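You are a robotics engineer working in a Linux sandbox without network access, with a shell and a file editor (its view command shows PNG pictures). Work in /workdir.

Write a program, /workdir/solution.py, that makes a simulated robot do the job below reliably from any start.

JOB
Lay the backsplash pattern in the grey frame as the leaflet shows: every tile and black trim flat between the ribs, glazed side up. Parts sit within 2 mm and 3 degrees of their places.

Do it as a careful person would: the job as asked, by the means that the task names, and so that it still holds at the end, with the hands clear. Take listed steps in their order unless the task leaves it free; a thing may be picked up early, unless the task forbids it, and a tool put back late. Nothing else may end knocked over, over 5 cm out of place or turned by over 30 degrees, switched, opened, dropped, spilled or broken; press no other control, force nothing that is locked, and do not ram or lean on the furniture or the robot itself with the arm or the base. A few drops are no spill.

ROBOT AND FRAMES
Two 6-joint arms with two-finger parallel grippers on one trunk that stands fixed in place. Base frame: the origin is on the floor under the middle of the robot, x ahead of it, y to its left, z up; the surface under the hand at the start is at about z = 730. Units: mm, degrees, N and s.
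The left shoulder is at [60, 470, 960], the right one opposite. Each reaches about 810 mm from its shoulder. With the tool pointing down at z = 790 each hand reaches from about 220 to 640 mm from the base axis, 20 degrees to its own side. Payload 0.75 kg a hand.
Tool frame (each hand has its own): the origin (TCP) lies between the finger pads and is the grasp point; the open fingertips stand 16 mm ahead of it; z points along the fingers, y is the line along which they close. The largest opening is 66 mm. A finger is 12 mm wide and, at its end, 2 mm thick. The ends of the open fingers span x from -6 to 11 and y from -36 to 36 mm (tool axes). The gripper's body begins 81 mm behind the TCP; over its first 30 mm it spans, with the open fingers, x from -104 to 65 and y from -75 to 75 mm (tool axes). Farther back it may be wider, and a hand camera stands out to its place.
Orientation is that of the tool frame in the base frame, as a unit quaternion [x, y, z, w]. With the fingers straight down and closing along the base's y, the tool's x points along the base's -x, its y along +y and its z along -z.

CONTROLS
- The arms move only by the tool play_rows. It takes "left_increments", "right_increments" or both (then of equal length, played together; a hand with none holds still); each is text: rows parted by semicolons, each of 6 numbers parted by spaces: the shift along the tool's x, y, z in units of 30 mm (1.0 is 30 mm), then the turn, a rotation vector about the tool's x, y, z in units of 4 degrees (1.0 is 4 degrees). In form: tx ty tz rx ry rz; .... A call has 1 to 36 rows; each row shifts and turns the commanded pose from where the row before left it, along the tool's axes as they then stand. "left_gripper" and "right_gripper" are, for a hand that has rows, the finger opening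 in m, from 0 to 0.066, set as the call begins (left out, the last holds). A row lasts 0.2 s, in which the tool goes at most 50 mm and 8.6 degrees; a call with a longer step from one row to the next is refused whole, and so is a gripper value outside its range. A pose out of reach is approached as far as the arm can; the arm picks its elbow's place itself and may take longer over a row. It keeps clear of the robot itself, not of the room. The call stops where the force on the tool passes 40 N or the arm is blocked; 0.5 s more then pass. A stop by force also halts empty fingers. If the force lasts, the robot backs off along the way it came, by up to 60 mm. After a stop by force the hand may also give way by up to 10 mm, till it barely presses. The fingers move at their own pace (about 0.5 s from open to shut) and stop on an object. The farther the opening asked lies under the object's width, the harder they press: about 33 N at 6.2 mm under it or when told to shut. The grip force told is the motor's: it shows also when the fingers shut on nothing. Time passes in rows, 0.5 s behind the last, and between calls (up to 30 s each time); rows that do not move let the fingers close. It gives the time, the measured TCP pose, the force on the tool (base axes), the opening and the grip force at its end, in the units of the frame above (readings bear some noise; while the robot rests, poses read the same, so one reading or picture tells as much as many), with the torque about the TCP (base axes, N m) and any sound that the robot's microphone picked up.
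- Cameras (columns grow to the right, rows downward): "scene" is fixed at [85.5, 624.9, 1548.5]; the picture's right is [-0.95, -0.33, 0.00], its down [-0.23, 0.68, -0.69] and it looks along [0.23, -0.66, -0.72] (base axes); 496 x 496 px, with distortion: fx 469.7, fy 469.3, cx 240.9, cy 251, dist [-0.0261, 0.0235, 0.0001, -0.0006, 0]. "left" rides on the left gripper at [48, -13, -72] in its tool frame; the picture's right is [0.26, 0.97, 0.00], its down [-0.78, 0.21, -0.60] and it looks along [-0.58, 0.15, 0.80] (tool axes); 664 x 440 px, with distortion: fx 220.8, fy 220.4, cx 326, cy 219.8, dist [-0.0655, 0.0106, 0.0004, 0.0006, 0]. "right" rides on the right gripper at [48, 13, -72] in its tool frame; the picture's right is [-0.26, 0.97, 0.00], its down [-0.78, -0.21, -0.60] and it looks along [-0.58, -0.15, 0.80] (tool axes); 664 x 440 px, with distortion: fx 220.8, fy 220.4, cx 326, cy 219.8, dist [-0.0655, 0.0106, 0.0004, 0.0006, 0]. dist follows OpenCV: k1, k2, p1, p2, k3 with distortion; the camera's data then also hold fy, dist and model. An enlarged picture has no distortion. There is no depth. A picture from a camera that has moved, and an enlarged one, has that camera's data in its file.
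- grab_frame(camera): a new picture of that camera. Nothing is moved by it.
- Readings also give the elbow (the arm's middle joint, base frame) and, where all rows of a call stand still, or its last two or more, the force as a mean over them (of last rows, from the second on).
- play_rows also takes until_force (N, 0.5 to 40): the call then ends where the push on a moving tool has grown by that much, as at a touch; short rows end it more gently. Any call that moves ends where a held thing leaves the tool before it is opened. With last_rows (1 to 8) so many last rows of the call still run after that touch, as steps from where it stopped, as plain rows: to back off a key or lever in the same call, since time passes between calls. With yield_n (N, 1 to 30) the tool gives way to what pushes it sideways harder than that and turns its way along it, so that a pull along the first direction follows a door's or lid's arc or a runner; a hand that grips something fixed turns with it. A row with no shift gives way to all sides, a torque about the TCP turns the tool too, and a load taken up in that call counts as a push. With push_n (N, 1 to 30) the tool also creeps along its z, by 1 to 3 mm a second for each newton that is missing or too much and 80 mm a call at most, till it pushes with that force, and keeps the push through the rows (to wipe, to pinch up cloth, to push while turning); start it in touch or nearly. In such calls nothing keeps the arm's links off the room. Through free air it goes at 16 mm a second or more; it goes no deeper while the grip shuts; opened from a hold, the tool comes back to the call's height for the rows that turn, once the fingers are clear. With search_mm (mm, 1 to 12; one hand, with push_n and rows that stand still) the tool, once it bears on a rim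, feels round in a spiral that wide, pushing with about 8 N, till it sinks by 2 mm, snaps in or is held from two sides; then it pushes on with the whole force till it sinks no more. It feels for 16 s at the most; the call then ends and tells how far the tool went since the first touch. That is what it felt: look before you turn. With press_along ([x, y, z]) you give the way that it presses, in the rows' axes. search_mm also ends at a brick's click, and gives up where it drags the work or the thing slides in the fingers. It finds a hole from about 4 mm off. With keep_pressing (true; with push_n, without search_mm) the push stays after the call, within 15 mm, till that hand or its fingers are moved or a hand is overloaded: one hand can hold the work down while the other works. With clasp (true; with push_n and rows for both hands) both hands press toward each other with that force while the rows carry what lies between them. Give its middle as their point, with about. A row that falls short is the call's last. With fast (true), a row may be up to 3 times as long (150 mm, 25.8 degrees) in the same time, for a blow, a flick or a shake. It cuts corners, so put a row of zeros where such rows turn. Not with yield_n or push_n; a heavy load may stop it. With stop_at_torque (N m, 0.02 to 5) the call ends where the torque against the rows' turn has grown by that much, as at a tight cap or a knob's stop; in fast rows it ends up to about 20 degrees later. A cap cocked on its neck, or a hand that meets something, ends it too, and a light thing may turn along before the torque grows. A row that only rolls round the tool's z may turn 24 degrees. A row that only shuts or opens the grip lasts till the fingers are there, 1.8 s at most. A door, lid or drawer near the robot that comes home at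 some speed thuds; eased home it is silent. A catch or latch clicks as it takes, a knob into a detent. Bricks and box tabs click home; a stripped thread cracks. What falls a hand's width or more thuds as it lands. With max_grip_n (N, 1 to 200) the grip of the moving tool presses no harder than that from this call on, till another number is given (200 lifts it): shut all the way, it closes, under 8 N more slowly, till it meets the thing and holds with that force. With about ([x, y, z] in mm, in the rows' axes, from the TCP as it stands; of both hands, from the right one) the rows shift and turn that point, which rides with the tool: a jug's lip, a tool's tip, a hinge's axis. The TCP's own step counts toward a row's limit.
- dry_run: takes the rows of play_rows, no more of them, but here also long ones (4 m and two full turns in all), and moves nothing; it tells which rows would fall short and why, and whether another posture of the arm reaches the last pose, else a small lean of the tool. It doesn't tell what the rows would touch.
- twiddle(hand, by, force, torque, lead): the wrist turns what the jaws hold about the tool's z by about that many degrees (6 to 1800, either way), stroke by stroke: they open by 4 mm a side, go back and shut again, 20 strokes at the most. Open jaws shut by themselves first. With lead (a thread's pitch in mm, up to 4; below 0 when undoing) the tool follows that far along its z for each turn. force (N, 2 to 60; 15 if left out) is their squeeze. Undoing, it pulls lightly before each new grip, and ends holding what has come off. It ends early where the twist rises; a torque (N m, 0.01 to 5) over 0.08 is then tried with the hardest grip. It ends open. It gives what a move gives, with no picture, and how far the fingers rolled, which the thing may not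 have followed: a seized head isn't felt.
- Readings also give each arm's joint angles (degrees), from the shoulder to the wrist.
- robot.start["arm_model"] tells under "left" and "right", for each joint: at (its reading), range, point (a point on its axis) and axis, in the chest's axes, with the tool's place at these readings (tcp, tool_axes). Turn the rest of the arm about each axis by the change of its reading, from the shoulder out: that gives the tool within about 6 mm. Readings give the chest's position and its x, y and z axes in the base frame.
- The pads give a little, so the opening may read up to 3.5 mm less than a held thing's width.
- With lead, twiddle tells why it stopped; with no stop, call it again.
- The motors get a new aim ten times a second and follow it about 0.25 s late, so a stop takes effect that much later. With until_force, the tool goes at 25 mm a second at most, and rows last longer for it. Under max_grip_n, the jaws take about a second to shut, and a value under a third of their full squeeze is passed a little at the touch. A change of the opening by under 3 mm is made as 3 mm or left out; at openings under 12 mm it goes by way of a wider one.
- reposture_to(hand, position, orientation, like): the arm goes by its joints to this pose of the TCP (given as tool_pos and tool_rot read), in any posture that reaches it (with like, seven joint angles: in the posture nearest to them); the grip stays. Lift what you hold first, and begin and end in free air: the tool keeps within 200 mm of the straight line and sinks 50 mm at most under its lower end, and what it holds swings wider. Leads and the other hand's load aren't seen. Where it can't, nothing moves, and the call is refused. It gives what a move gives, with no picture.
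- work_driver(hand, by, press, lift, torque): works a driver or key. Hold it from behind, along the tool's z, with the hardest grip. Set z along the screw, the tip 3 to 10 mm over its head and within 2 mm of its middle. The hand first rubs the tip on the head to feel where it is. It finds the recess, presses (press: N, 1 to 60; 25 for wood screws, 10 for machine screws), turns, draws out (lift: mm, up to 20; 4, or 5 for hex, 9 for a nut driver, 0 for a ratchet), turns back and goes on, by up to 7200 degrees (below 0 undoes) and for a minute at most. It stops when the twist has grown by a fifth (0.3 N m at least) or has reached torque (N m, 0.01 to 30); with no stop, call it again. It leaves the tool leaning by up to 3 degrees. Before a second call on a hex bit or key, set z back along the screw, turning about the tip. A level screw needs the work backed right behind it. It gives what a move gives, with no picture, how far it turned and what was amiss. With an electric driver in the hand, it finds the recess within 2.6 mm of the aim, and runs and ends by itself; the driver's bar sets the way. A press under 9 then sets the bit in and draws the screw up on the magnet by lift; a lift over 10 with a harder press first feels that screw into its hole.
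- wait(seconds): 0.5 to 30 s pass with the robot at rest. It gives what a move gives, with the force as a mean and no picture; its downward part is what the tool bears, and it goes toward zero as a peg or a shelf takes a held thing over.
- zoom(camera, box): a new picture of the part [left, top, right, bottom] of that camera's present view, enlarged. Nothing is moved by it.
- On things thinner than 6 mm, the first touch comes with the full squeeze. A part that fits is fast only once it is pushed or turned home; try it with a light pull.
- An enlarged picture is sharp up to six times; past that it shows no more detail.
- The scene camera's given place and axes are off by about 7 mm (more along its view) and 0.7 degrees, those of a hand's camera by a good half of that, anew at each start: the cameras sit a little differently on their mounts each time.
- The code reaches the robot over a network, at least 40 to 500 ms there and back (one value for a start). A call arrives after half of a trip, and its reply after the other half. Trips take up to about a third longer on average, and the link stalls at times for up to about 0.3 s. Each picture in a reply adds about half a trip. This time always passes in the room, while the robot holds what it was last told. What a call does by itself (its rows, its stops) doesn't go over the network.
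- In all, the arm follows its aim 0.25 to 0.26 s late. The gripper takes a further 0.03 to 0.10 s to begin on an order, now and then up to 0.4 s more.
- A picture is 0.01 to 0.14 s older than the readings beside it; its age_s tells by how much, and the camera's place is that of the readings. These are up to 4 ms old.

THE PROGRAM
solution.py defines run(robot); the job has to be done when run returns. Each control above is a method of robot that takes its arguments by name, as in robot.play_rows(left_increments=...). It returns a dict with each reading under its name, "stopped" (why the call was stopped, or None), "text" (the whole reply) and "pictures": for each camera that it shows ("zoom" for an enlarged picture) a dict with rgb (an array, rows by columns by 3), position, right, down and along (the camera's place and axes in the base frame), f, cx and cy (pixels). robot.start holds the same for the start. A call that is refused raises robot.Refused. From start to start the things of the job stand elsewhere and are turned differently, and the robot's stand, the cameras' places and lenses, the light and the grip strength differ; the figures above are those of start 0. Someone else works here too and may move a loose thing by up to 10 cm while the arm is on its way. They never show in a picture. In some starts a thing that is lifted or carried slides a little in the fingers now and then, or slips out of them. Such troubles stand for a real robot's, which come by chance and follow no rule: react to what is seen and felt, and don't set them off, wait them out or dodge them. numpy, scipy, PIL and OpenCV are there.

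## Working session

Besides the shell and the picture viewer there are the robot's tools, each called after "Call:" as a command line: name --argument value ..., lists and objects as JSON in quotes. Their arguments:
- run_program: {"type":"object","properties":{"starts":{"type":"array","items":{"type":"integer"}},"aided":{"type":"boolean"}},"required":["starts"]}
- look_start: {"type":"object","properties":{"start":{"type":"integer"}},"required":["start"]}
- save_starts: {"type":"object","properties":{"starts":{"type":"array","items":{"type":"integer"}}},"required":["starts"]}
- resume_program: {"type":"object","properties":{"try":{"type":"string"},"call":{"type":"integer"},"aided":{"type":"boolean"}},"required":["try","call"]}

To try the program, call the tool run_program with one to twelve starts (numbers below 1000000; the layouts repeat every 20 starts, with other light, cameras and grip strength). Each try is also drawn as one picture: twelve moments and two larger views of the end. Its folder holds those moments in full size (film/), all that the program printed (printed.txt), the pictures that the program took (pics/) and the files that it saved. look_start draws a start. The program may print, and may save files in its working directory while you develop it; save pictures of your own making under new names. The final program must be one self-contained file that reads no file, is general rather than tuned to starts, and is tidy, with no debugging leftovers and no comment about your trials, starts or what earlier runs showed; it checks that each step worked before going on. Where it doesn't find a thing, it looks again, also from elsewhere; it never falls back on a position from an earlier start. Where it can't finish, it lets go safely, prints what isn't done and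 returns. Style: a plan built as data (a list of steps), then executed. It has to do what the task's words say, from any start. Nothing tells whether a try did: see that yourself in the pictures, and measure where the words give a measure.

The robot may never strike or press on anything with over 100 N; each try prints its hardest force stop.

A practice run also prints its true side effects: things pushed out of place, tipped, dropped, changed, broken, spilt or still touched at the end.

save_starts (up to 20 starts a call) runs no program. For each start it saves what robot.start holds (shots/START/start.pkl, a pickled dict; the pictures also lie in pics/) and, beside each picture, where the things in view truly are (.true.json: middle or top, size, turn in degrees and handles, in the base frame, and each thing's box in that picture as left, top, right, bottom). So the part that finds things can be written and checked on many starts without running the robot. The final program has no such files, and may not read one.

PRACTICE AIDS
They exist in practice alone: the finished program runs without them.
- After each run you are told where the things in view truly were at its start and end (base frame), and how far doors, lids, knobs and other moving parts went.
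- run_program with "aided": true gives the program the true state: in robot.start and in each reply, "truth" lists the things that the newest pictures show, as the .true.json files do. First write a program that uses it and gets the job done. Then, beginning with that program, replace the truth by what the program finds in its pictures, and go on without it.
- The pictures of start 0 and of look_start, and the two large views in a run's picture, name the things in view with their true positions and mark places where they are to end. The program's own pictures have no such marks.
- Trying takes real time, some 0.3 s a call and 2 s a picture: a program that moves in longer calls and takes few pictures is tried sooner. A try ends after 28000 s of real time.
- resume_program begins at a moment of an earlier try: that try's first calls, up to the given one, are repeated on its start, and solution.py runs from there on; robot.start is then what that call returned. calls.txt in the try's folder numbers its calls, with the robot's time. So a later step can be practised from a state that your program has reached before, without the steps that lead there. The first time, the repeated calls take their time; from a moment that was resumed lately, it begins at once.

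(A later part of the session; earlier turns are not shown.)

```bash
cd /workdir/dev/src; cat 50_plan.py
```

```text
# ---------------------------------------------------------------- choosing grips

HAND_BULK = np.vstack([box_corners((-100, 65), (-75, 75), (-81, -111)), box_corners((-45, 45), (-95, 95), (-115,)),
                       box_corners((-50, 50), (-50, 50), (-HAND,))])
HAND_UNDERSIDE = np.vstack([box_corners(np.linspace(-104, 65, 8), (-75, -55, -30, 0, 30, 55, 75), (-81,)),
                            box_corners(np.linspace(-104, 65, 8), (-75, 75), (-98,)),
                            box_corners((-45, -15, 15, 45), (-95, 95), (-115,))])
FINGER_OUTSIDE = np.array([corner + height * np.array(edge) for height in (0, 6, 14)
                           for corner, edge in ((TIP_OUTER, EDGE_OUTER), (TIP_FAR + (0, 1.7, 0), (-0.37, 0.44, -1)))])
FINGER_SHANK = np.vstack([box_corners((-20, 30), (26,), (-55,)),
                          [TIP_OUTER + height * EDGE_OUTER for height in (22, 34, 46, 58)]])
# The robot keeps its hands in front of its chest, and their low parts in front of its base.
CHEST_FRONT, BASE_FRONT, BASE_TOP = 125.0, 183.0, 840.0
PICK_HOVER, LAY_HOVER, CARRY_CLEARANCE = 32.0, 16.0, 14.0
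# A shove starts with the middle of the fingertips this far from the part, and touches it after the run-up.
SHOVE_START, RUN_UP = 12.0, 7.0
LEANS = (0, 8, 16, 22, 27, 31, 35, 38)
# Where one hand holds a fallen trim out to the other: the place, the headings, and how far it is rolled toward upright.
MEETING, MEETING_YAWS, MEETING_ROLL = np.array([380.0, 0.0, 850.0]), (-30, 0, 30), 35
HANDOVER_COST, RETRY_COST = 40.0, 25.0
LINE_OF_SIGHT = np.array([-0.2, 0.0, 0.98])


def both_fingers(points, opening):
    return np.vstack([on_finger(points, sign, opening) for sign in (1, -1)])


def clear_of_trunk(arm, pose, opening=FULL_OPENING, margin=0.0):
    if min(pose[0, 3], pose[0, 3] - HAND * pose[0, 2]) > BASE_FRONT + 160 + margin:
        return True
    as_read = forward(arm.side, arm.joints_for(pose))
    low = apply(as_read, np.vstack([both_fingers(np.vstack([FINGER_SHANK, FINGER_OUTSIDE]), opening), HAND_UNDERSIDE]))
    return (apply(as_read, HAND_BULK)[:, 0].min() > CHEST_FRONT + margin
            and not np.any((low[:, 0] < BASE_FRONT + margin) & (low[:, 2] < BASE_TOP)))


def viewpoint(arm, target, distance, yaws, slant):
    """A pose within reach from which the camera sees the target in the clear part of its picture, with the hand at
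    about one of these yaws and leaning by about the slant. It backs off as far as it must to stay above the parts."""
    bearing = np.degrees(np.arctan2(*(target - shoulder(arm.side))[1::-1]))
    options = [(abs(lean - slant) + abs(wrap(bearing - yaw)) * (0.1 + 0.5 * swing), yaw + swing * wrap(bearing - yaw), lean)
               for yaw in yaws for lean in range(-20, 55, 5) for swing in (0, 0.25, 0.5, 0.75, 1)]
    for _, yaw, lean in sorted(options):
        pose = tool_pose(target, yaw, lean) @ motion(*-camera_mount(arm.side)[:3, 3] - distance * LINE_OF_SIGHT)
        lacking = max(0.0, FLOOR_Z + 45 - apply(pose, [TIP, *HAND_UNDERSIDE])[:, 2].min())
        pose = pose @ motion(*lacking / (pose[2, :3] @ LINE_OF_SIGHT) * LINE_OF_SIGHT)
        if arm.reaches(pose, 4) and clear_of_trunk(arm, pose, margin=30):
            return pose
    return None


@dataclass(frozen=True)
class Grip:
    """Where the fingers come down at a part: the tool's lean along the part and its roll across it, how far off the
    middle and how deep the fingertips are, and their opening."""
    lean: float
    roll: float
    offset: float
    depth: float
    opening: float
    cost: float

    @cached_property
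    def tool(self):
        """The tool's pose in the part's."""
        pose = motion(rx=self.roll) @ tool_pose((0, 0, 0), lean=self.lean)
        (x, y, _), lowest = apply(pose, TIP), apply(pose, [TIP_NEAR, TIP_FAR])[:, 2].min()
        return shifted(pose, (self.offset - x, -y, -lowest - self.depth))


def pinches(part, leans, rolls, offsets, depths, rooms):
    """Grips across the part's width, which come down wider than it by the room."""
    return [Grip(lean, roll, offset, depth, part.size[1] + room,
                 abs(lean) + 2 * abs(roll) + 0.25 * abs(offset) + 400 / depth ** 2 + 5 * (14 - room))
            for lean, roll, offset, depth, room in itertools.product(leans, rolls, offsets, depths, rooms)]


def laying_grips(part):
    """Shallow grips, which keep the fingers above the ribs and the laid tiles."""
    return pinches(part, LEANS, (0,), (0, -30) if part.is_trim else (0,), (6.5 if part.is_trim else 5.0,), (14,))


def fetching_grips(part):
    """Grips for merely moving a part, also one that lies close to the robot or to other parts."""
    offsets = (-25,) if part.fallen else (0, 12, -12) if part.shape == "square" else (0, 25, -25)
    depths = (6.0,) if part.fallen else (11.0, 6.5) if part.is_trim else (8.0, 5.0, 3.5)
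    rolls = (10, -10, 15, -15, 20, -20, 26, -26) if part.is_trim else ()
    return (pinches(part, LEANS, (0,), offsets, depths, (14, 8))
            + pinches(part, (0, 16, 27), rolls, offsets[:1], depths[-1:], (8,)))


def shoving_grips(part, half_length, sign):
    """The fingertips behind a part that is to go along its x (sign 1) or against it; for a tile they are spread."""
    depths, opening = ((part.size[2] / 2 + 1,), 0.0) if part.is_trim else ((7.0, 3.5), 20.0)
    return [Grip(sign * lean, roll, -sign * (half_length + SHOVE_START), depth, opening,
                 abs(lean - 20) / 2 + abs(roll) + 400 / depth ** 2)
            for lean in (-10, 0, 10, 20, 30) for roll in ((0, 12, -12, 24, -24) if part.is_trim else (0,))
            for depth in depths]


@dataclass
class Entry:
    """How a part enters its place: tipped, one corner first, and then drawn toward that corner of the ribs."""
    seat: np.ndarray
    toward: np.ndarray
    roll: float
    pitch: float
    slack: np.ndarray

    @property
    def direction(self):
        """Toward which corner of the frame the part is drawn."""
        return tuple(np.round(self.seat[:2, :2] @ self.toward))

    def corner(self, part):
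        return part.size * (*self.toward / 2, -1)

    def pose(self, part, gap):
        """The part's pose in the frame with its low corner this far from home: along, across and above."""
        corner = self.corner(part)
        return (self.seat @ motion(*corner + np.multiply(gap, (*-self.toward, 1)), -self.toward[1] * self.roll,
                                   self.toward[0] * self.pitch) @ motion(*-corner))


def by_glaze(fallen):
    """The pose of a fallen trim's glazed face in that of its upper face."""
    _, width, height = SIZES["long trim"]
    return motion(0, fallen * height / 2, -width / 2, rx=-90 * fallen)


@dataclass
class Step:
    """What one arm does with a part, which is turned so against its grip: lay it by an entry, put it down at a pose,
    stand it up with the other arm's step, shove it by a distance, or clear it away from another part."""
    cost: float
    arm: Arm
    part: Part
    grip: Grip
    turn: float
    action: str = None
    target: object = None


def cheapest(steps, count=None):
    return sorted((step for step in steps if step.cost < np.inf), key=lambda step: step.cost)[:count]


@dataclass
class Planner:
    """Chooses arms and grips that are within reach and clear of everything, for the parts as they lie."""
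    arms: list
    frame: np.ndarray
    board: np.ndarray
    parts: list
    failures: Counter

    def others(self, part):
        return [other for other in self.parts if other is not part]

    def headroom(self, points):
        """How far the lowest of these points is above the board and the ribs."""
        return (points[:, 2] - np.where(over_frame(self.frame, points), self.frame[2, 3] + RIB_HEIGHT, BOARD_Z)).min()

    def strain(self, arm, part, pose, grip, laying=False):
        """How awkward the grip is with the part at this pose; infinite if it is out of reach or not clear."""
        tool = pose @ grip.tool
        joints = arm.joints_for(tool)
        if not (within_limits(joints, 1) and arm.reaches(raised(tool, PICK_HOVER), 0.5)
                and clear_of_trunk(arm, tool, grip.opening)):
            return np.inf
        body = apply(tool, HAND_UNDERSIDE)
        tips = [both_fingers(FINGER_OUTSIDE, width) for width in (min(part.size[1], grip.opening), grip.opening)]
        if self.headroom(body) < 8 or self.headroom(apply(tool, np.vstack(tips))) < (-4 if laying else 1):
            return np.inf
        fingers = apply(tool, np.vstack([both_fingers(FINGER_SHANK, part.size[1]), *([] if laying else tips)]))
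        lowest = body[:, 2].min()
        for other in self.others(part):
            near = norm(other.pose[:2, 3] - tool[:2, 3]) < other.size[0] / 2 + 90
            if near and other.contains(fingers, 1).any() or lowest < other.pose[2, 3] + 25 and other.contains(body, 6).any():
                return np.inf
        _, lift, elbow, _, _, spin = joints
        return abs(spin) / 15 + max(0.0, 55 - elbow) + 2 * max(0.0, lift - 64)

    def takes(self, arm, part, pose, grips, turns=None):
        """The ways in which the arm can come down at the part if it lies at this pose, the cheapest first."""
        return cheapest(Step(grip.cost + RETRY_COST * self.failures[arm.side, grip]
                             + self.strain(arm, part, pose @ motion(rz=turn), grip), arm, part, grip, turn)
                        for grip in grips for turn in turns or part.turns)

    def fetches(self, arm, part):
        """The ways to take the part as it lies, each with the best depth and opening."""
        steps = self.takes(arm, part, part.pose, fetching_grips(part))
        return cheapest({(step.grip.lean, step.grip.roll, step.grip.offset, part.fallen and step.turn): step
                         for step in steps[::-1]}.values())

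    def entries(self, part, place):
        """The ways into a place, with their costs. A trim is laid sticking out over the rib at one end."""
        length, width, height = SIZES[place.shape]
        laid = [other for other in self.parts if other.place]
        for turn, end, side in itertools.product(part.turns, (1, -1), (1, -1)):
            seat, toward = place.pose @ motion(rz=turn), np.array([end, side])

            def taken(xs, ys):
                spots = apply(self.frame @ seat, box_corners(xs, ys, (6 - height,)))
                return any(other.contains(spots).any() for other in laid)

            low_side, high_side = (taken((-length / 4, length / 4), (sign * (width / 2 + 8),)) for sign in (side, -side))
            high_end = taken((-end * (length / 2 + 8),), (0,))
            if not part.is_trim:
                slack = np.array([1.5 if high_end else 3.5, 3.0 - high_side])
                for roll in (10, 13, 17, 21)[high_side:]:
                    yield (1.5 * (roll - 10) + 15 * high_end + 130 * low_side,
                           Entry(seat, toward, roll, np.degrees(3.8 / length), slack))
            elif seat[:2, 1] @ seat[:2, 3] * side < 0 and not high_end:
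                for roll, out in itertools.product((12, 15, 18, 22), (18, 0.2 * length, 0.35 * length)):
                    yield (2 * (roll - 12) + 0.1 * out + 6 * (end < 0),
                           Entry(seat, toward, roll, np.degrees(RIB_HEIGHT / (length - out)), np.array([out, 4.0])))

    def ways_in(self, arm, part, place):
        """For each grip with which this arm can lay the part: the cost of the best entry, the grip and that entry."""
        entries = sorted(((cost + RETRY_COST * self.failures[arm.side, entry.direction], entry)
                          for cost, entry in self.entries(part, place)), key=first)
        ways = []
        for grip in laying_grips(part):
            best = (np.inf, grip, None)
            for cost, entry in entries:
                if cost < best[0]:
                    cost += self.strain(arm, part, self.frame @ entry.pose(part, (*entry.slack, 0)), grip, laying=True)
                    best = min(best, (cost, grip, entry), key=first)
            ways.append(best)
        return sorted((way for way in ways if way[0] < np.inf), key=lambda way: way[0] + way[1].cost)

    def lays(self, arm, part, pose, ways):
        """The steps that take the part from this pose into its place."""
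        return cheapest(replace(step, cost=step.cost + cost + norm((pose - self.frame)[:2, 3]) / 100,
                                action="lay", target=entry)
                        for cost, grip, entry in ways for step in self.takes(arm, part, pose, [grip]))

    def rests_on_board(self, part, shifts=(40, 30, 20, 60, 90)):
        """Free poses on the board for the part: a little farther out, or beside the frame, the nearest first."""
        spots = [motion(part.pose[0, 3] + shift, part.pose[1, 3], rz=heading(part.pose)) for shift in shifts]
        spots += sorted((self.board @ motion(x, sign * y) for x in (-45, -110, 20) for y in range(205, 390, 35)
                         for sign in (1, -1) if part.is_trim or not shifts),
                        key=lambda spot: norm((spot - part.pose)[:2, 3]))
        for spot in spots:
            pose = raised(spot, BOARD_Z + part.size[2] - spot[2, 3])
            surroundings = apply(pose, part.grid(8))
            if (on_board(self.board, surroundings, margin=35).all() and not over_frame(self.frame, surroundings).any()
                    and not any(other.spans(surroundings).any() for other in self.others(part))):
                yield 0, pose

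    def rests(self, part, arms):
        """Poses in which the part stands firm and level on the ribs and the laid tiles. Each comes with a cost, for
        how much of its outline would not show against tiles of its own colour."""
        others = self.others(part)
        support = np.vstack([apply(self.frame, RIB_POINTS), *(apply(other.pose, other.grid(-3)) for other in others)])
        obstacles = [other for other in others if other.is_trim or not other.place]
        size, surroundings = part.size, part.grid(12)
        rim = sample_lines(rectangle(*size[:2] + 12), 8.0, 0.0)[0]
        yaws, step = ((0, 90), 24) if part.is_trim else (range(0, 90 if part.shape == "square" else 180, 15), 12)
        spots = [self.frame @ motion(x, y, rz=yaw)
                 for x in range(-72, 73, step) for y in range(-120, 121, step) for yaw in yaws]
        for spot in sorted(spots, key=lambda spot: max(norm(spot[:2, 3] - shoulder(arm.side)[:2]) for arm in arms)):
            below = apply(inv(spot), support)
            margins = (np.abs(below[:, :2]) - size[:2] / 2).max(1)
            height = below[margins < 12, 2].max(initial=0.0)
            firm = below[(margins < -1) & (below[:, 2] > height - 2), :2].astype(np.float32)
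            if len(firm) < 3 or cv2.pointPolygonTest(cv2.convexHull(firm), (0.0, 0.0), True) < min(8, size[1] / 5):
                continue
            blended = sum(other.spans(apply(spot, rim)).mean() for other in others if other.colour == part.colour)
            if (blended < 0.4 and on_board(self.board, apply(spot, rim)).all()
                    and not any(other.spans(apply(spot, surroundings)).any() for other in obstacles)):
                yield 80 * blended, raised(spot, height + size[2])

    def handovers(self, fetches, taker, ways):
        """Steps that fetch a part and put it down, farther out on the board or on the frame, for the taker to lay."""
        giver, part, best = fetches[0].arm, fetches[0].part, []
        rests = itertools.chain(self.rests_on_board(part), self.rests(part, (giver, taker)))
        for count, (rest_cost, rest) in enumerate(rests):
            if count > (60 if best else 300):
                break
            for lay, fetch in itertools.product(self.lays(taker, part, rest, ways)[:1], fetches):
                cost = HANDOVER_COST + rest_cost + fetch.cost + lay.cost
                if not (best and best[0].cost < cost + 5):
                    best = cheapest(best + [
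                        replace(fetch, cost=cost + put.cost, action="put_down", target=rest @ motion(rz=put.turn))
                        for put in self.takes(giver, part, rest, [replace(fetch.grip, roll=0, cost=0)])], 1)
        return best

    def stand_ups(self, part, place):
        """Steps that hold a fallen trim out to the other hand, which takes it by its sides and puts it down."""
        standing, steps = replace(part, fallen=0), []
        then = replace(self, parts=[*self.others(part), standing])
        grips = {turn: pinches(standing, (0, 16 * away), (0,), (-30 * away,), (9.0,), (14,))
                 for turn, away in ((0, -1), (180, 1))}
        for giver, taker in itertools.permutations(self.arms):
            offers, sign = [], SIDES[giver.side]
            for fetch, yaw, turn in itertools.product(self.fetches(giver, part), MEETING_YAWS, grips):
                fallen = -part.fallen if fetch.turn else part.fallen
                meeting = motion(*MEETING, rz=yaw) @ motion(rx=-sign * MEETING_ROLL) @ motion(rz=180 * (fallen == sign))
                cost = fetch.cost + self.strain(giver, part, meeting, replace(fetch.grip, roll=0))
                takes = then.takes(taker, standing, meeting @ by_glaze(fallen), grips[turn], [turn])
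                offers += [replace(fetch, cost=cost + take.cost, target=(meeting, take)) for take in takes]
            for offer, layer in itertools.product(cheapest(offers, 1), self.arms):
                meeting, take = offer.target
                steps += [replace(offer, cost=offer.cost + put.cost, action="stand_up", target=(meeting, put))
                          for put in then.handovers([take], layer, then.ways_in(layer, standing, place)[:3])]
        return steps

    def shoves(self, part, way, distance):
        """Steps that shove the part this far, at this angle to its length."""
        steps = []
        for arm, sign in itertools.product(self.arms, (1, -1)):
            turn = (way + 90 - 90 * sign) % 360
            grips = shoving_grips(part, part.size[way // 90 % 2] / 2, sign)
            goal = part.pose @ motion(rz=turn) @ motion(sign * (RUN_UP + distance))
            steps += [replace(step, cost=step.cost + self.strain(arm, part, goal, step.grip, laying=True),
                              action="shove", target=sign * distance)
                      for step in self.takes(arm, part, part.pose, grips, [turn])]
        return cheapest(steps)

    def shoves_home(self, part, place):
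        """Steps for a part that is nearly in its place: a shove from the side on which it rides on a rib. Once
        its other side is down between the ribs, it is pushed until it stops."""
        offsets = part.offsets_from(self.frame @ place.pose)
        if part.fallen or np.any(np.abs(offsets) > ((150, 4, 12) if part.is_trim else (9, 9, 9))):
            return []
        options = []
        for way in (0, 180) if part.is_trim else (0, 90, 180, 270):
            ahead = motion(rz=way)[:3, 0]
            leading = part.corners()[::2] @ ahead > 0
            distance = -(offsets @ ahead).mean()
            options.append((distance + offsets[~leading, 2].mean() - offsets[leading, 2].mean(), way,
                            distance + (PLAY + 3 if offsets[leading, 2].min() < 3 else 1)))
        return self.shoves(part, *max(options)[1:])

    def shoves_clear(self, part):
        """Steps that shove a part, which no grip fits, away from what hems it in."""
        if any(self.fetches(arm, part) for arm in self.arms):
            return []
        for distance, way in itertools.product((15, 30, 50), (0, 90, 180, 270)):
            goal = part.pose @ motion(*distance * motion(rz=way)[:3, 0])
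            if (not any(other.contains(apply(goal, part.grid(-2, -4))).any() for other in self.others(part))
                    and self.headroom(apply(goal, part.grid(-2, -part.size[2]))) > -RIB_HEIGHT - 3
                    and any(self.takes(arm, part, goal, fetching_grips(part)[:12]) for arm in self.arms)):
                steps = self.shoves(part, way, distance + 2)
                if steps:
                    return steps
        return []

    def clears(self, part):
        """Steps that take away a loose part on which this one leans, or which hems it in."""
        spots, steps = apply(part.pose, part.grid()), []
        for other, arm in itertools.product(self.others(part), self.arms):
            closeness = not other.place and other.spans(spots, 2).mean() + other.spans(spots, 12).mean()
            for fetch in self.fetches(arm, other)[:4] if closeness else ():
                puts = (replace(fetch, cost=fetch.cost + put.cost - 100 * closeness, action="clear_away",
                                target=(rest @ motion(rz=put.turn), part))
                        for _, rest in self.rests_on_board(other, ()) if not other.spans(rest[:3, 3], 25)
                        for put in self.takes(arm, other, rest, [replace(fetch.grip, roll=0)]))
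                steps += itertools.islice(puts, 1)
        return cheapest(steps)

    def steps(self, parts, place):
        """Steps that bring one of these parts nearer to this place, the cheapest first."""
        upright = [part for part in parts if not part.fallen]
        if not upright:
            return cheapest(step for part in parts for step in self.stand_ups(part, place))
        ways = {arm: self.ways_in(arm, upright[0], place) for arm in self.arms}
        steps = [step for arm in self.arms for part in upright for step in self.lays(arm, part, part.pose, ways[arm])]
        for giver in self.arms:
            takers = [arm for arm in self.arms if ways[arm] and all(
                HANDOVER_COST + ways[arm][0][0] + ways[arm][0][1].cost + 10 < step.cost for step in steps)]
            nearest = sorted(upright, key=lambda part: abs(norm(part.pose[:3, 3] - shoulder(giver.side)) - 450))
            fetches = takers and next(filter(None, (self.fetches(giver, part) for part in nearest)), None)
            for taker in takers if fetches else ():
                steps += self.handovers(fetches, taker, ways[taker][:3])
        return cheapest(steps)

    def next_step(self, place):
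        """The best step toward filling a place, or None. A stray part comes first, as it may be in the way."""
        loose = [part for part in self.parts if part.kind == place.kind and not part.place]
        loose = [part for part in loose if not any(other.contains(apply(part.pose, part.grid(-4, 6))).any()
                                                   for other in self.others(part))] or loose
        strays = [part for part in loose if part.stray]
        choices = [*((self.shoves_home, part, place) for part in strays if self.failures["shove"] < 3),
                   (self.steps, strays, place), *itertools.product((self.shoves_clear, self.clears), strays),
                   (self.steps, loose, place), *itertools.product((self.shoves_clear, self.clears), loose)]
        return next((step for options, *arguments in choices for step in options(*arguments)), None)
```

```bash
cd /workdir/dev/src; cat 60_cell.py 80_run.py
```

```text
# ---------------------------------------------------------------- looking

FLOOR_SPOTS = box_corners(np.arange(-1.5, 2) * GRID, np.arange(-2.5, 3) * GRID, (0,))
# The views for the calibration: the arm, the point of the frame, the distance and the hand's yaw. The first comes
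# again at the end, which shows whether the frame has stayed where it was.
CALIBRATION_VIEWS = [(side, (x, y * sign, 0), distance, yaw * sign) for side, sign in SIDES.items()
                     for x, y, distance, yaw in ((-40, 40, 200, -10), (-20, 70, 170, -70), (-60, 20, 150, 10))]
CALIBRATION_VIEWS += CALIBRATION_VIEWS[:1]
# Where the cameras look for loose parts, from the frame's middle: first the likely spots, then the whole board.
LIKELY_SPOTS = [(-110, 340), (-60, 250), (30, 330), (-170, -40), (-110, -340), (-60, -230), (10, -360)]
BOARD_SPOTS = list(itertools.product((-180, -60, 60), range(-420, 421, 105)))
# How far a seated part's corners may seem to be from their places: along, across and in height. A close look tells
# the height well, and what lies flat on the floor there is within the play of the ribs.
AT_A_GLANCE, SEATED_TILE, SEATED_TRIM = (PLAY + 0.9, PLAY + 0.9, 2.4), (4.0, 4.0, 2.4), (10.0, 4.0, 2.8)


class Failure(Exception):
    """A step that did not work."""


class Cell:
    """The robot, and what it knows about the frame and the parts."""

    def __init__(self, robot):
        self.robot = robot
        self.arms = {side: Arm(robot, side) for side in SIDES}
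        self.calibration = Calibration(self.arms)
        self.parts = []
        self.board = None

    @property
    def frame(self):
        return self.calibration.frame

    @property
    def laid(self):
        return [part for part in self.parts if part.place]

    @property
    def missing(self):
        return Counter(place.kind for place in PLACES) - Counter(part.kind for part in self.parts)

    def others(self, part):
        return [other for other in self.parts if other is not part]

    def look(self, arm, tag=""):
        view = View(arm, self.robot.grab_frame(camera=arm.side)["pictures"][arm.side])
        snap(self, arm, tag)  # DEV
        return view

    def travel(self, arm, goal, **options):
        stopped = arm.travel(goal, **options)
        if stopped:
            raise Failure(f"the {arm.side} arm stopped on its way: {stopped}")

    def use(self, side):
        """This arm, with the other one out of its way."""
        for other in self.arms.values():
            if other.side != side and norm((other.pose - parking(other.side))[:3, 3]) > 30:
                self.travel(other, parking(other.side))
        return self.arms[side]

    def look_at(self, target, distance, yaws=(0,), side=None, slant=0):
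        """A picture of this point, by the given or else the nearer arm; None if neither can get a view of it."""
        for arm in sorted(self.arms.values(), key=lambda arm: (arm.side != side, norm(target - shoulder(arm.side)))):
            pose = viewpoint(arm, target, distance, yaws, slant)
            if pose is not None:
                self.travel(self.use(arm.side), pose, opening=FULL_OPENING)
                return self.look(arm, "at")
        return None

    def see_frame(self, view, doubt=0.0):
        """The frame's pose in this picture, which also corrects the calibration. None if the frame is not where
        it is expected, or not within about doubt of there."""
        if view is None:
            return None
        pose, prior = self.calibration.expect(view)
        fit = fit_frame(view, pose, prior + spread(doubt, doubt, 0, 0, 0, doubt / 5), self.parts)
        say("frame", view.arm.side, fit.agreeing, fit.visible, "moved", twist(inv(pose) @ fit.pose))  # DEV
        surprise = np.abs(twist(inv(pose) @ fit.pose)[[0, 1, 5]])
        excess = (surprise - 3 * np.sqrt(np.diag(prior)[[0, 1, 5]])).max()
        if fit.support < 0.65 or fit.agreeing < 60 or not doubt and excess > (3 if norm(pose[:3, 3]) < 330 else 0):
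            return None
        if excess > 0:
            self.calibration.loosen(norm(surprise[:2]), surprise[2])
        self.calibration.update(view, fit)
        for part in self.laid:
            part.pose = self.frame @ part.seat
        return inv(view.from_base) @ fit.pose

    def find_frame(self):
        """Searches for the frame from high above, in case it has been moved."""
        for spot in ((-20, 0, 0), (-20, 90, 0), (-20, -90, 0), (-100, 0, 0)):
            if self.see_frame(self.look_at(apply(self.frame, spot), 300), doubt=50) is not None:
                return
        raise Failure("the frame is not to be found")

    def measure(self, view, frame, part, doubt):
        """Corrects a part's pose by a picture, against the frame's pose in it if that is known. Returns the doubt
        that is left, or None if the picture does not show the part."""
        correction = np.eye(4) if frame is None else frame @ inv(self.frame)
        fit = view and locate(view, part, doubt, self.others(part), view.from_base @ correction)
        if fit is None:
            return None
        view_error = spread(0.4, 0.4, 0.3, 0.1, 0.1, 0.1) * (1 if frame is not None else 16)
        return inv(inv(doubt) + fit.information / 4) + view_error

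    def inspect(self, part, doubt, side=None, slants=(15, 50)):
        """Measures a part from close by, from above and aslant. Returns the doubt that is left."""
        left = None
        for slant in slants:
            view = self.look_at(part.pose[:3, 3], 120 + 0.22 * part.size[0], part.view_yaws, side, slant)
            now = self.measure(view, self.see_frame(view), part, doubt if left is None else left)
            left = left if now is None else now
        if left is None:
            raise Failure("the part is not where it should be")
        return left

    def confirm_seat(self, part, place, doubt, tolerance):
        """Whether the part, as measured, lies flat in its place. If so, it counts as laid."""
        seat = part.nearest_turn(self.frame @ place.pose)
        say("SEAT", place.name, np.abs(part.offsets_from(seat)).max(0), twist(inv(seat) @ part.pose), np.sqrt(np.diag(doubt)), truth(self, part, place.pose))  # DEV
        if part.fallen or np.any(np.abs(part.offsets_from(seat)) > tolerance):
            return False
        error = twist(inv(seat) @ part.pose)
        x, y, *_, yaw = error - doubt[:, 2:5] @ np.linalg.solve(doubt[2:5, 2:5], error[2:5])
        part.pose = seat @ motion(*np.clip((x, y), -PLAY, PLAY), rz=yaw)
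        part.place, part.seat = place, inv(self.frame) @ part.pose
        return True

    def check_seat(self, part, place, view=None, side=None, along=0.0):
        """Looks whether a part lies flat in its place; if it does not, the part's pose is known afterwards.
        A tile may be cleared by a picture at hand. The part may be off by about so much along its length."""
        doubt = spread(3 + along, 3, 2.5, 0.1, 0.9, 1.2) if part.is_trim else spread(2 + along, 2, 2, 3, 3, 2)
        frame, expected = self.see_frame(view), part.pose
        left = None if frame is None else self.measure(view, frame, part, doubt)
        if left is not None and max(left[0, 0], left[1, 1]) < 2.5 and self.confirm_seat(part, place, left, AT_A_GLANCE):
            return True
        part.pose = expected
        left = self.inspect(part, doubt, side)
        return self.confirm_seat(part, place, left, SEATED_TRIM if part.is_trim else SEATED_TILE)

    def calibrate_by(self, side, spot, distance, yaw):
        view = self.look_at(apply(self.frame, spot), distance, (yaw,), side)
        seen = self.see_frame(view) is not None
        if seen and view.arm.grey is None:
            floor = view.project(apply(view.from_base @ self.frame, FLOOR_SPOTS))
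            view.arm.grey = np.median(view.at(view.rgb, floor[~view.at(view.covered(), floor)]), 0)
        return seen

    def calibrate(self):
        """Finds the frame, and from its ribs how the arms and their cameras truly stand."""
        views = [View(arm, self.robot.start["pictures"][side]) for side, arm in self.arms.items()]
        for view in views:
            view.arm.mount_error = twist(camera_mount(view.arm.side) @ locate_fingers(view).pose)
        seen = inv(views[0].from_base) @ fit_frame(views[0], *self.calibration.expect(views[0]), []).pose
        self.calibration.frame_state[:2] = seen[:2, 3]
        self.calibration.doubt_all(20)
        for arm in self.arms.values():
            arm.reposture(parking(arm.side))
        for _ in range(4):
            if all(self.calibrate_by(*view) for view in CALIBRATION_VIEWS):
                self.board = motion(*seen[:2, 3], FLOOR_Z)
                return
            self.calibration.doubt_all(20)
            self.find_frame()
        raise Failure("the views of the frame do not agree")

    def discover(self, view, stray):
        """Takes note of those missing parts that lie in this picture. What does not stand on the bare board, or has
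        strayed, is looked at closely."""
        for fallen, shape, colour in itertools.product((0, 1), SIZES, GLAZES):
            blank = Part(colour, shape, None, fallen)
            wanted = blank.kind in self.missing and (blank.is_trim or not fallen)
            for part in guesses(view, blank, self.frame, self.board, self.parts) if wanted else ():
                if part.kind not in self.missing:
                    break
                doubt = bed(part, self.frame, self.parts)
                fit = locate(view, part, doubt, self.parts, view.from_base)
                if fit and is_new(view, part, fit, self.frame, self.parts):
                    part.stray = bool(stray or fallen or part.pose[2, 3] > BOARD_Z + part.size[2] + 3)
                    with suppress(Failure):
                        if part.stray:
                            self.inspect(part, doubt)
                        say("   found", part.colour, part.shape, part.fallen, twist(part.pose))  # DEV
                        self.parts.append(part)

    def survey(self, lost=None):
        """Looks over the board until every part is accounted for, first of all where this one was lost."""
        spots = [apply(self.frame, (*spot, 0)) for spot in LIKELY_SPOTS + BOARD_SPOTS]
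        looks = []
        if lost:
            near = np.array([*lost.pose[:2, 3], FLOOR_Z])
            spots.sort(key=lambda spot: norm(spot - near))
            looks = [(near, distance, lost.view_yaws) for distance in (240, 340)]
        for look in looks + [(spot, 330, yaws) for yaws in ((0,), (90, -90)) for spot in spots]:
            view = self.missing and self.look_at(*look)
            if view:
                self.discover(view, stray=lost is not None)
        say("survey missing", dict(self.missing), len(self.parts))  # DEV

    def look_for(self, *parts):
        """Forgets where these parts were, and finds the frame and all that is missing anew."""
        self.parts = [part for part in self.parts if part not in parts]
        self.find_frame()
        self.survey(*parts[-1:])


# ---------------------------------------------------------------- the plan

def fill(cell, place):
    """Brings a part to this place, and starts afresh from whatever goes wrong on the way."""
    failures, trouble = Counter(), "it does not lie flat"
    for _ in range(16):
        step = Planner(list(cell.arms.values()), cell.frame, cell.board, cell.parts, failures).next_step(place)
        if step is None:
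            failures["plan"] += 1
            if failures["plan"] > 2:
                raise Failure("there is no such part within reach")
            cell.look_for(*(part for part in cell.parts if part.kind == place.kind and not part.place))
            continue
        g = step.grip; say("STEP", place.name, step.action, step.arm.side, f"{g.lean}/{g.roll}/{g.offset}/{g.depth}", "call", cell.robot.n, (step.target.toward, step.target.roll, round(heading(step.target.seat)), step.target.slack[0]) if step.action == "lay" else step.target if step.action == "shove" else "")  # DEV
        hand = Hand(cell, step, place, failures)
        try:
            hand.work()
        except (Failure, cell.robot.Refused) as failure:
            trouble = str(failure)
            print(f"{place.name}: {trouble}")
            hand.let_go()
            cell.look_for(step.part)
        if step.part.place:
            return
    raise Failure(trouble)


def check_pattern(cell):
    """Looks at every laid part once more, and lays again any that is out of its place."""
    for place in PLACES:
        part = next(part for part in cell.parts if part.place == place)
        part.place = None
        try:
            cell.check_seat(part, place, None if part.is_trim else cell.look_at(part.pose[:3, 3], 140))
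        except Failure:
            cell.look_for(part)
        if not part.place:
            fill(cell, place)


PLAN = [("find the frame", Cell.calibrate, ()),
        ("find the parts", Cell.survey, ()),
        *((f"lay the {place.name}", fill, (place,)) for place in PLACES),
        ("check the pattern", check_pattern, ())]


def run(robot):
    cell = Cell(robot)
    for number, (name, action, arguments) in enumerate(PLAN):
        try:
            action(cell, *arguments)
            checkpoint(cell, number)  # DEV
        except (Failure, robot.Refused) as failure:
            print(f"Could not {name}: {failure}. Not done: {', '.join(step[0] for step in PLAN[number:])}.")
            break
    for arm in cell.arms.values():
        arm.travel(parking(arm.side))
```

```bash
cd /workdir/dev/src; cat 70_hand.py; cat ../dbg.py ../e30.py
```

```text
# ---------------------------------------------------------------- handling

class Hand:
    """An arm at work on one step toward filling a place."""

    def __init__(self, cell, step, place, failures):
        self.cell, self.step, self.part, self.place, self.failures = cell, step, step.part, place, failures
        self.arm = cell.use(step.arm.side)
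        self.frame, self.origin, self.in_tool = cell.frame, None, None

    def work(self):
        part = self.part
        if not part.stray and (part.is_trim or self.step.action == "shove"):
            self.cell.inspect(part, spread(10, 8, 1, 0.1, 0.1, 3), self.arm.side, slants=(0,))
        part.pose = part.pose @ motion(rz=self.step.turn)
        part.fallen *= -1 if self.step.turn == 180 else 1
        getattr(self, self.step.action)()

    @property
    def holds(self):
        return abs(self.arm.opening - (self.part.size[1] - 1)) < 2.5 + abs(self.step.grip.roll) / 8

    def tool_for(self, pose):
        return pose @ inv(self.in_tool)

    def grasp(self, height=0.0):
        return self.part.pose @ motion(z=height) @ self.step.grip.tool

    def follow(self):
        if self.in_tool is not None:
            self.part.pose = self.arm.pose @ self.in_tool

    def move(self, *waypoints, **options):
        stopped = self.arm.move(*waypoints, **options)
        self.follow()
        if stopped:
            raise Failure(f"the {self.arm.side} arm stopped: {stopped}")

    def carry(self, goal):
        """Carries the part just above all that lies on the board."""
        tops = [apply(other.pose, other.corners())[:, 2].max() for other in self.cell.others(self.part)]
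        load = np.vstack([apply(self.in_tool, self.part.corners()), HAND_UNDERSIDE])
        try:
            self.cell.travel(self.arm, goal, height=max(tops) + CARRY_CLEARANCE, load=load)
        finally:
            self.follow()

    def approach(self):
        """Comes down toward the part, measuring it on the way. A trim is too narrow to show how far away it is, so
        the frame beside it is measured too."""
        cell, part = self.cell, self.part
        cell.travel(self.arm, self.grasp(PICK_HOVER), opening=max(self.step.grip.opening, part.size[1] + 8))
        for height, shift in ((PICK_HOVER, 8), (12, 3)):
            if height < PICK_HOVER:
                self.move(self.grasp(height))
            view = cell.look(self.arm, "pick")
            if part.is_trim or part.stray:
                cell.see_frame(view)
            doubt = spread(3, shift, 0.6, 0.1, 0.15, 2) if part.is_trim else spread(shift, shift, 3, *[0.7 + part.stray] * 2, 3)
            fit = fit_part(view, part, view.from_base @ part.pose, doubt, cell.others(part))
            say("part", fit.agreeing, fit.visible, "moved", twist(inv(view.from_base @ part.pose) @ fit.pose), fit.information[0, 0].round())  # DEV
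            if fit.support > 0.55 and fit.agreeing >= 20:
                part.pose = inv(view.from_base) @ fit.pose
            elif height == PICK_HOVER or fit.visible > 40:
                raise Failure("the part is no longer where it was seen")

    def come_down(self):
        self.part.stray = True
        self.arm.settle(self.grasp(), (2.5, 1.2, 2.0))
        say("grasp miss", twist(inv(self.grasp()) @ self.arm.pose))  # DEV
        if not self.arm.is_at(self.grasp(), (5.0, 2.5, 4.0)):
            self.failures[self.arm.side, self.step.grip] += 1
            raise Failure("the fingers did not come down beside the part")

    def take_hold(self):
        """Notes how the part sits between the shut fingers, whose pads line it up."""
        held = inv(self.arm.pose) @ self.part.pose
        self.in_tool = motion(held[0, 3], 0, held[2, 3], ry=np.degrees(np.arctan2(-held[0, 2], -held[2, 2]))) @ DOWN

    def pick(self):
        arm = self.arm
        self.approach()
        self.come_down()
        arm.grip(0)
        if not self.holds:
            self.failures[arm.side, self.step.grip] += 1
            raise Failure("the fingers did not get hold of the part")
        self.take_hold()
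        self.origin = arm.pose
        self.move(raised(arm.pose, 25))
        self.see_held(self.cell.look(arm, "lifted"))

    def see_held(self, view):
        """Corrects how the part sits between the fingers."""
        doubt = spread(1, 0.7, 0.3, 0.7, 0.7, 0.7) if self.part.is_trim else spread(3, 0.7, 2, 1, 3, 1)
        fit = fit_part(view, self.part, view.from_tool @ self.in_tool, doubt, self.cell.others(self.part))
        say("held", fit.agreeing, fit.visible, "moved", twist(inv(view.from_tool @ self.in_tool) @ fit.pose), self.arm.opening)  # DEV
        if fit.support > 0.5:
            self.in_tool = inv(view.from_tool) @ fit.pose
        self.follow()

    def look(self, tag="", at_part=True):
        """Measures the frame, and the held part in the same picture; false if the frame does not show in it."""
        if not self.holds:
            raise Failure("the part has left the fingers")
        view = self.cell.look(self.arm, tag)
        if at_part:
            self.see_held(view)
        frame = self.cell.see_frame(view)
        self.frame = self.cell.frame if frame is None else frame
        self.follow()
        return frame is not None

    def release(self):
        self.arm.grip(self.part.size[1] + (10 if self.part.is_trim else 8))
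        self.in_tool = None
        self.arm.move(raised(self.arm.pose, 35), step=12, learn=0)

    def let_go(self):
        """After a failure: puts back what is still held, and comes clear."""
        if self.in_tool is not None and self.holds:
            with suppress(Failure):
                self.carry(raised(self.origin, LAY_HOVER))
                self.move(self.origin, step=6, learn=0)
        if self.in_tool is None:
            self.arm.move(raised(self.arm.pose, 3), learn=0)
        self.release()

    def set_down(self, pose):
        """Lowers the held part until it stands at this pose, and lets go."""
        self.carry(raised(self.tool_for(pose), LAY_HOVER))
        self.look("rest")
        self.arm.settle(raised(self.tool_for(pose), 6), (3.0, 2.0, 1.5), tries=2)
        self.move(raised(self.tool_for(pose), -1.5), learn=0, step=3)
        self.release()
        self.part.pose = pose

    def put_down(self):
        self.pick()
        self.set_down(self.step.target)

    def clear_away(self):
        rest, hemmed_in = self.step.target
        self.pick()
        self.set_down(rest)
        self.cell.look_for(hemmed_in)

    def stand_up(self):
        """Holds a fallen trim out to the other hand, which takes it by its sides and puts it down upright."""
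        cell, part, giver, (meeting, step) = self.cell, self.part, self.arm, self.step.target
        taker = step.arm
        self.pick()
        self.carry(shifted(giver.pose, MEETING + (40, 130 * SIDES[giver.side], -25) - giver.pose[:3, 3]))
        self.carry(self.tool_for(meeting))
        self.look("meeting")
        upright = part.pose @ by_glaze(part.fallen) @ motion(rz=step.turn)
        cell.travel(taker, upright @ step.grip.tool @ motion(z=-45), opening=40)
        cell.see_frame(cell.look(taker, "taker"))
        taker.move(upright @ step.grip.tool, step=8)
        say("taker miss", twist(inv(upright @ step.grip.tool) @ taker.pose), taker.adrift); cell.look(taker, "taking")  # DEV
        taker.grip(0)
        say("taker", taker.opening, giver.opening)  # DEV
        if abs(taker.opening - step.part.size[1]) > 3:
            taker.back_off()
            cell.use(giver.side)
            raise Failure("the other hand did not get hold of the trim")
        self.arm, self.step, part.pose, part.fallen = taker, step, upright, 0
        self.take_hold()
        self.origin = self.tool_for(step.target)
        giver.back_off()
        cell.use(taker.side)
        self.look("taken")
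        self.set_down(step.target)

    def shove(self):
        """Pushes the part along with the fingertips, and looks where it has got to."""
        cell, arm, part, distance = self.cell, self.arm, self.part, self.step.target
        ahead = part.pose[:3, 0] * np.sign(distance)
        self.failures["shove"] += 1
        cell.travel(arm, self.grasp(PICK_HOVER), opening=self.step.grip.opening)
        cell.see_frame(cell.look(arm, "shove"))
        self.come_down()
        end = shifted(self.grasp(), ahead * (abs(distance) + RUN_UP))
        self.move(shifted(end, -ahead * min(abs(distance), 12)), step=5, learn=0)
        self.move(end, step=2, learn=0)
        say("shoved", twist(inv(end) @ arm.pose)[:3], arm.lead)  # DEV
        self.move(shifted(arm.pose, -4 * ahead), shifted(arm.pose, (0, 0, 35) - 8 * ahead), step=8, learn=0)
        part.pose = shifted(part.pose, ahead * abs(distance)) @ motion(rz=-self.step.turn)
        seat = part.nearest_turn(cell.frame @ self.place.pose)
        if norm((part.pose - seat)[:3, 3]) < 12:
            part.pose = seat
            cell.check_seat(part, self.place, side=arm.side, along=abs(distance) / 6)
        else:
            cell.inspect(part, spread(10, 10, 3, 0.1 if part.is_trim else 4, 2, 8), arm.side)

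    def tool_at(self, gap):
        return self.tool_for(self.frame @ self.step.target.pose(self.part, gap))

    def gap(self):
        """How far the part is from home in its corner of the ribs: along, across and above."""
        entry = self.step.target
        corner = entry.corner(self.part)
        edge = np.array([corner, corner * (-1, 1, 1)])
        gaps = (apply(inv(self.frame @ entry.seat) @ self.part.pose, edge) - edge) * (*-entry.toward, 1)
        if self.part.is_trim:
            return gaps.mean(0) - (0, 0, self.part.size[0] / 2 * np.radians(entry.pitch))
        return np.array([gaps[0, 0], gaps[:, 1].max(), gaps[:, 2].min()])

    def land(self):
        """Lowers the part beside its corner of the ribs."""
        slack = self.step.target.slack
        self.arm.settle(self.tool_at((*slack, 9)), (1.5, 2.0, 0.8), tries=3)
        self.follow()
        say("gap above", self.gap())  # DEV
        self.move(self.tool_at((*slack, 0.5)), step=4, learn=0)
        self.look("landed", at_part=not self.part.is_trim)
        say("gap landed", self.gap(), twist(inv(self.frame @ self.step.target.pose(self.part, (0, 0, 0))) @ self.part.pose)[3:], self.arm.lead)  # DEV

    def insert_tile(self):
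        """Lands a tile and slides it home in small steps, barely touching. True once a picture shows it there."""
        self.land()
        home, urge = np.array([0.5, 0.5, 2.2]), np.zeros(3)
        for _ in range(10):
            gap = self.gap()
            if gap[:2].min() < -3:
                return False
            if np.all(gap < home):
                self.look("seated")
                say("gap seated", self.gap())  # DEV
                if np.all(self.gap() < home + 0.3) and self.gap()[:2].min() > -3:
                    return True
                continue
            apart = gap > home
            aim = np.where(apart, np.maximum(gap - 3, -0.7) - urge, np.clip(gap, -1.3, 0) - 0.2)
            aim[2] = min(0.8 - urge[2], max(gap[2], -1) + 0.5)
            if gap[2] > 4 and urge[2] < 2:
                aim[:2] = np.clip(gap[:2], 1.2, self.step.target.slack)
            self.move(self.tool_at(aim), step=3, learn=0)
            stuck = apart & (self.gap() > gap - 0.4)
            urge = np.where(stuck, np.minimum(urge + 0.8, 3.2), urge * apart / 2)
            home += 0.15 * stuck
            say("gap", self.gap(), "aimed", aim, twist(inv(self.frame @ self.step.target.pose(self.part, gap)) @ self.part.pose)[3:], self.arm.lead)  # DEV
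        return False

    def insert_trim(self):
        """Lands a trim and draws it across, against the inner rib. True if it has sunk in there."""
        along = self.step.target.slack[0]
        self.move(self.tool_at((*self.step.target.slack, LAY_HOVER + 14)))
        self.land()
        for across, height in ((-3, -1), (-4.5, -2), (-6, -2)):
            self.move(self.tool_at((along, 2, height)), self.tool_at((along, across, height)), step=1.5, learn=0)
            say("gap across", self.gap(), twist(inv(self.frame @ self.step.target.seat) @ self.part.pose), self.arm.lead)  # DEV
            home = -2.5 < self.gap()[1] < 2.2 and self.gap()[2] < 2.2
            if home:
                break
        self.arm.relax()
        return home

    def lookout(self):
        """The tool's pose above the place. A trim is held farther in, where it stands out against the tiles."""
        along, across = self.step.target.slack
        if not self.part.is_trim:
            return self.tool_at((along, across, LAY_HOVER))
        poses = [self.tool_at((along, inward, LAY_HOVER + 18)) for inward in (-40, -25, 0)]
        return next((pose for pose in poses if self.arm.reaches(pose, 1) and clear_of_trunk(self.arm, pose, 14)), poses[-1])

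    def lay(self):
        """Puts the part into its place, lets go and looks how it lies."""
        cell, part, entry = self.cell, self.part, self.step.target
        self.pick()
        for attempt in range(2):
            if part.is_trim or not attempt:
                self.carry(self.lookout())
                if not self.look("hover"):
                    raise Failure("the frame is no longer where it was seen")
            if self.insert_trim() if part.is_trim else self.insert_tile():
                break
        self.release()
        self.failures[self.arm.side, entry.direction] += 1
        self.failures["shove"] = 0
        if part.is_trim:
            part.pose = cell.frame @ replace(entry, roll=0).pose(part, (entry.slack[0], 0, 0))
            cell.check_seat(part, self.place, side=self.arm.side, along=4)
        else:
            part.pose = cell.frame @ entry.seat
            cell.check_seat(part, self.place, cell.look(self.arm, "laid"), self.arm.side)

# ---- development harness (not part of the final program)
import pickle as _pk, time as _tm, traceback as _tb, copy as _cp
np.set_printoptions(precision=2,suppress=True,linewidth=200)
import builtins as _b, re as _re
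_F=[]
def print(*a):
    if not _F: _F.append(open('dbg.txt','w',buffering=1))
    _F[0].write(_re.sub(r'np.float\d+','',' '.join(map(str,a)))+'\n')
class Logged:
    drop=None
    def __init__(s,robot,n0=0):
        s._r=robot;s.start=robot.start;s.Refused=robot.Refused;s.log=[('start',{},s._strip(robot.start),0)];s.n=n0;s.last=robot.start
    def _strip(s,r):
        r=dict(r)
        if r.get('pictures'): r['pictures']={k:{a:b for a,b in p.items() if a!='rgb'} for k,p in r['pictures'].items()}
        return r
    def __getattr__(s,name):
        if name.startswith('_'): raise AttributeError(name)
        def f(**kw):
            if name=='play_rows' and s.drop:
                (side,frac,op),s.drop=s.drop,None;key=side+'_increments';rows=kw[key].split(';');k=int(frac*(len(rows)-2))+1
                if len(rows)>2:
                    r=f(**{**kw,key:';'.join(rows[:k])})
                    if r['stopped']: return r
                    r=dict(f(**{key:';'.join(rows[k:k+2]),side+'_gripper':min(op,66)/1000}));r['stopped']='INJECTED drop';return r
            t=_tm.time();s.n+=1;r=getattr(s._r,name)(**kw);s.log.append((name,dict(kw),s._strip(r),_tm.time()-t))
            if 'left_tool_pos' in r: s.last=r
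            if r.get('stopped'): print('   [stopped]',r['stopped'])
            return r
        return f
    def __reduce__(s): return (dict,())
NOTES=[]
def note(robot,tag,**kw): NOTES.append(dict(n=robot.n,tag=tag,**_cp.deepcopy(kw)))
main=run
def run(robot):
    r=Logged(robot);t=_tm.time()
    try: main(r)
    except Exception: print(_tb.format_exc())
    _b.print('calls',r.n,'s',round(_tm.time()-t));print('calls',r.n,'real s',round(_tm.time()-t),'robot s',r.last['time_s'])
    _pk.dump((r.log,NOTES),open('log.pkl','wb'))
def say(*a): print('  ',*a)
def snap(cell,arm,tag):
    note(cell.robot,tag,side=arm.side,off=arm.offsets,me=arm.mount_error,grey=arm.grey,frame=cell.frame,cov=cell.calibration.covariance,
         parts=[(p.colour,p.shape,p.pose,p.place and p.place.name,p.seat,p.fallen,p.stray) for p in cell.parts])
def truth(cell,part,cellpose):
    t=next((l[2]['truth'] for l in cell.robot.log[::-1] if l[2].get('truth')),None)
    if not t or part.is_trim: return ''
    f=[x for l in cell.robot.log for x in l[2].get('truth') or [] if 'frame' in x['name']][-1]
    F=motion(*f['centre'][:2],754,rz=wrap(f['yaw']+90,180));C=F@cellpose
    c=[x for x in t if 'tile' in x['name']]
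    if not c: return 'no truth'
    x=min(c,key=lambda x:norm(np.subtract(x['centre'][:2],C[:2,3])))
    return f"TRUE {apply(inv(C),x['centre'])+(0,0,6)} yaw {wrap(x['yaw']-heading(C),90):.0f} tilt {x['tilt']} frame {f['centre'][:2]} {f['yaw']}"
def checkpoint(cell,name):
    _pk.dump(dict(n=cell.robot.n,arms={h:{k:v for k,v in a.__dict__.items() if k!='robot'} for h,a in cell.arms.items()},fs=cell.calibration.frame_state,cov=cell.calibration.covariance,
      parts=[(p.colour,p.shape,p.pose,p.place and p.place.name,p.seat,p.fallen,p.stray) for p in cell.parts]),open(f'cp_{name}.pkl','wb'));print('checkpoint',name,'call',cell.robot.n)
def restore(robot,path):
    d=_pk.load(open(path,'rb'));robot.start=_pk.load(open('/workdir/shots/0/start.pkl','rb'));c=Cell(robot);pl={p.name:p for p in itertools.chain(*LEAFLET)}
    for h,a in d['arms'].items(): c.arms[h].__dict__.update(a)
    c.calibration.frame_state=d['fs'];c.calibration.covariance=d['cov'];c.parts=[Part(a,b,p,*r,place=pl.get(n),seat=s) for a,b,p,n,s,*r in d['parts']];c.board=motion(*c.frame[:3,3])
    for a in c.arms.values():
        a.adrift=True
    return c
def restore_note(robot,folder,n):
    """state as at the picture of call n of that try (resume from that call)"""
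    log,notes=_pk.load(open(f'/workdir/runs/{folder}/log.pkl','rb'));robot.n=n;at=[l[2] for l in log[:n+1+len(log)-1-notes[-1]['n'] if 0 else n+1] if 'left_tool_pos' in l[2]][-1]
    robot.start=dict(_pk.load(open('/workdir/shots/0/start.pkl','rb')),**{k:v for k,v in at.items() if k!='pictures'});c=Cell(robot);pl={p.name:p for p in PLACES};robot.last=robot.start
    for h,a in c.arms.items():
        nt=[x for x in notes if x['side']==h and x['n']<=n][-1];a.offsets=nt['off'].copy();a.mount_error=nt['me'].copy();a.grey=nt['grey'];a.adrift=True
    nt=[x for x in notes if x['n']<=n][-1];c.calibration.frame_state=np.r_[nt['frame'][:3,3],heading(nt['frame'])];c.calibration.covariance=nt['cov']
    nt2=[x for x in notes if x['n']>n][0]
    c.parts=[Part(a,b,p,*r,place=pl.get(m),seat=s) for a,b,p,m,s,*r in nt2['parts']];c.board=motion(*c.frame[:3,3])
    return c
def where(arm,tag): print('      ',tag,'tip',apply(arm.pose,TIP),'tilt %.1f'%tilt(arm.pose),'lead',arm.lead,'F',arm.robot.last[arm.side+'_ft_force'],arm.opening)
def scene_zoom(robot,p,half=24):
    c=_pk.load(open('/workdir/shots/3/start.pkl','rb'))['pictures']['scene'];d=np.asarray(p)-c['position'];x,y,z=(d@np.array(c[k]) for k in('right','down','along'))
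    u,v=x/z*c['f']+c['cx'],y/z*c['f']+c['cy'];robot.zoom(camera='scene',box=[int(u-half),int(v-half),int(u+half),int(v+half)])

_carry=Hand.carry;DROPPED=set();RNG=[];P_TILE,P_TRIM=0.3,0.6
def carry(self,goal):
    if not RNG: RNG.append(np.random.default_rng(int(self.cell.robot.start['pictures']['left']['rgb'].sum())))
    if self.place.name not in DROPPED and RNG[0].random()<(P_TRIM if self.part.is_trim else P_TILE):
        DROPPED.add(self.place.name);self.cell.robot.drop=(self.arm.side,RNG[0].random(),self.part.size[1]+14)
    _carry(self,goal)
Hand.carry=carry
def main(robot):
    cell=Cell(robot);bad=0
    for number,(name,action,arguments) in enumerate(PLAN):
        try:
            action(cell,*arguments);checkpoint(cell,number)
        except (Failure,robot.Refused) as f:
            print('Could not',name,f);bad+=1
            if bad>2: break
        except StopIteration: break
    for arm in cell.arms.values(): arm.travel(parking(arm.side))
```

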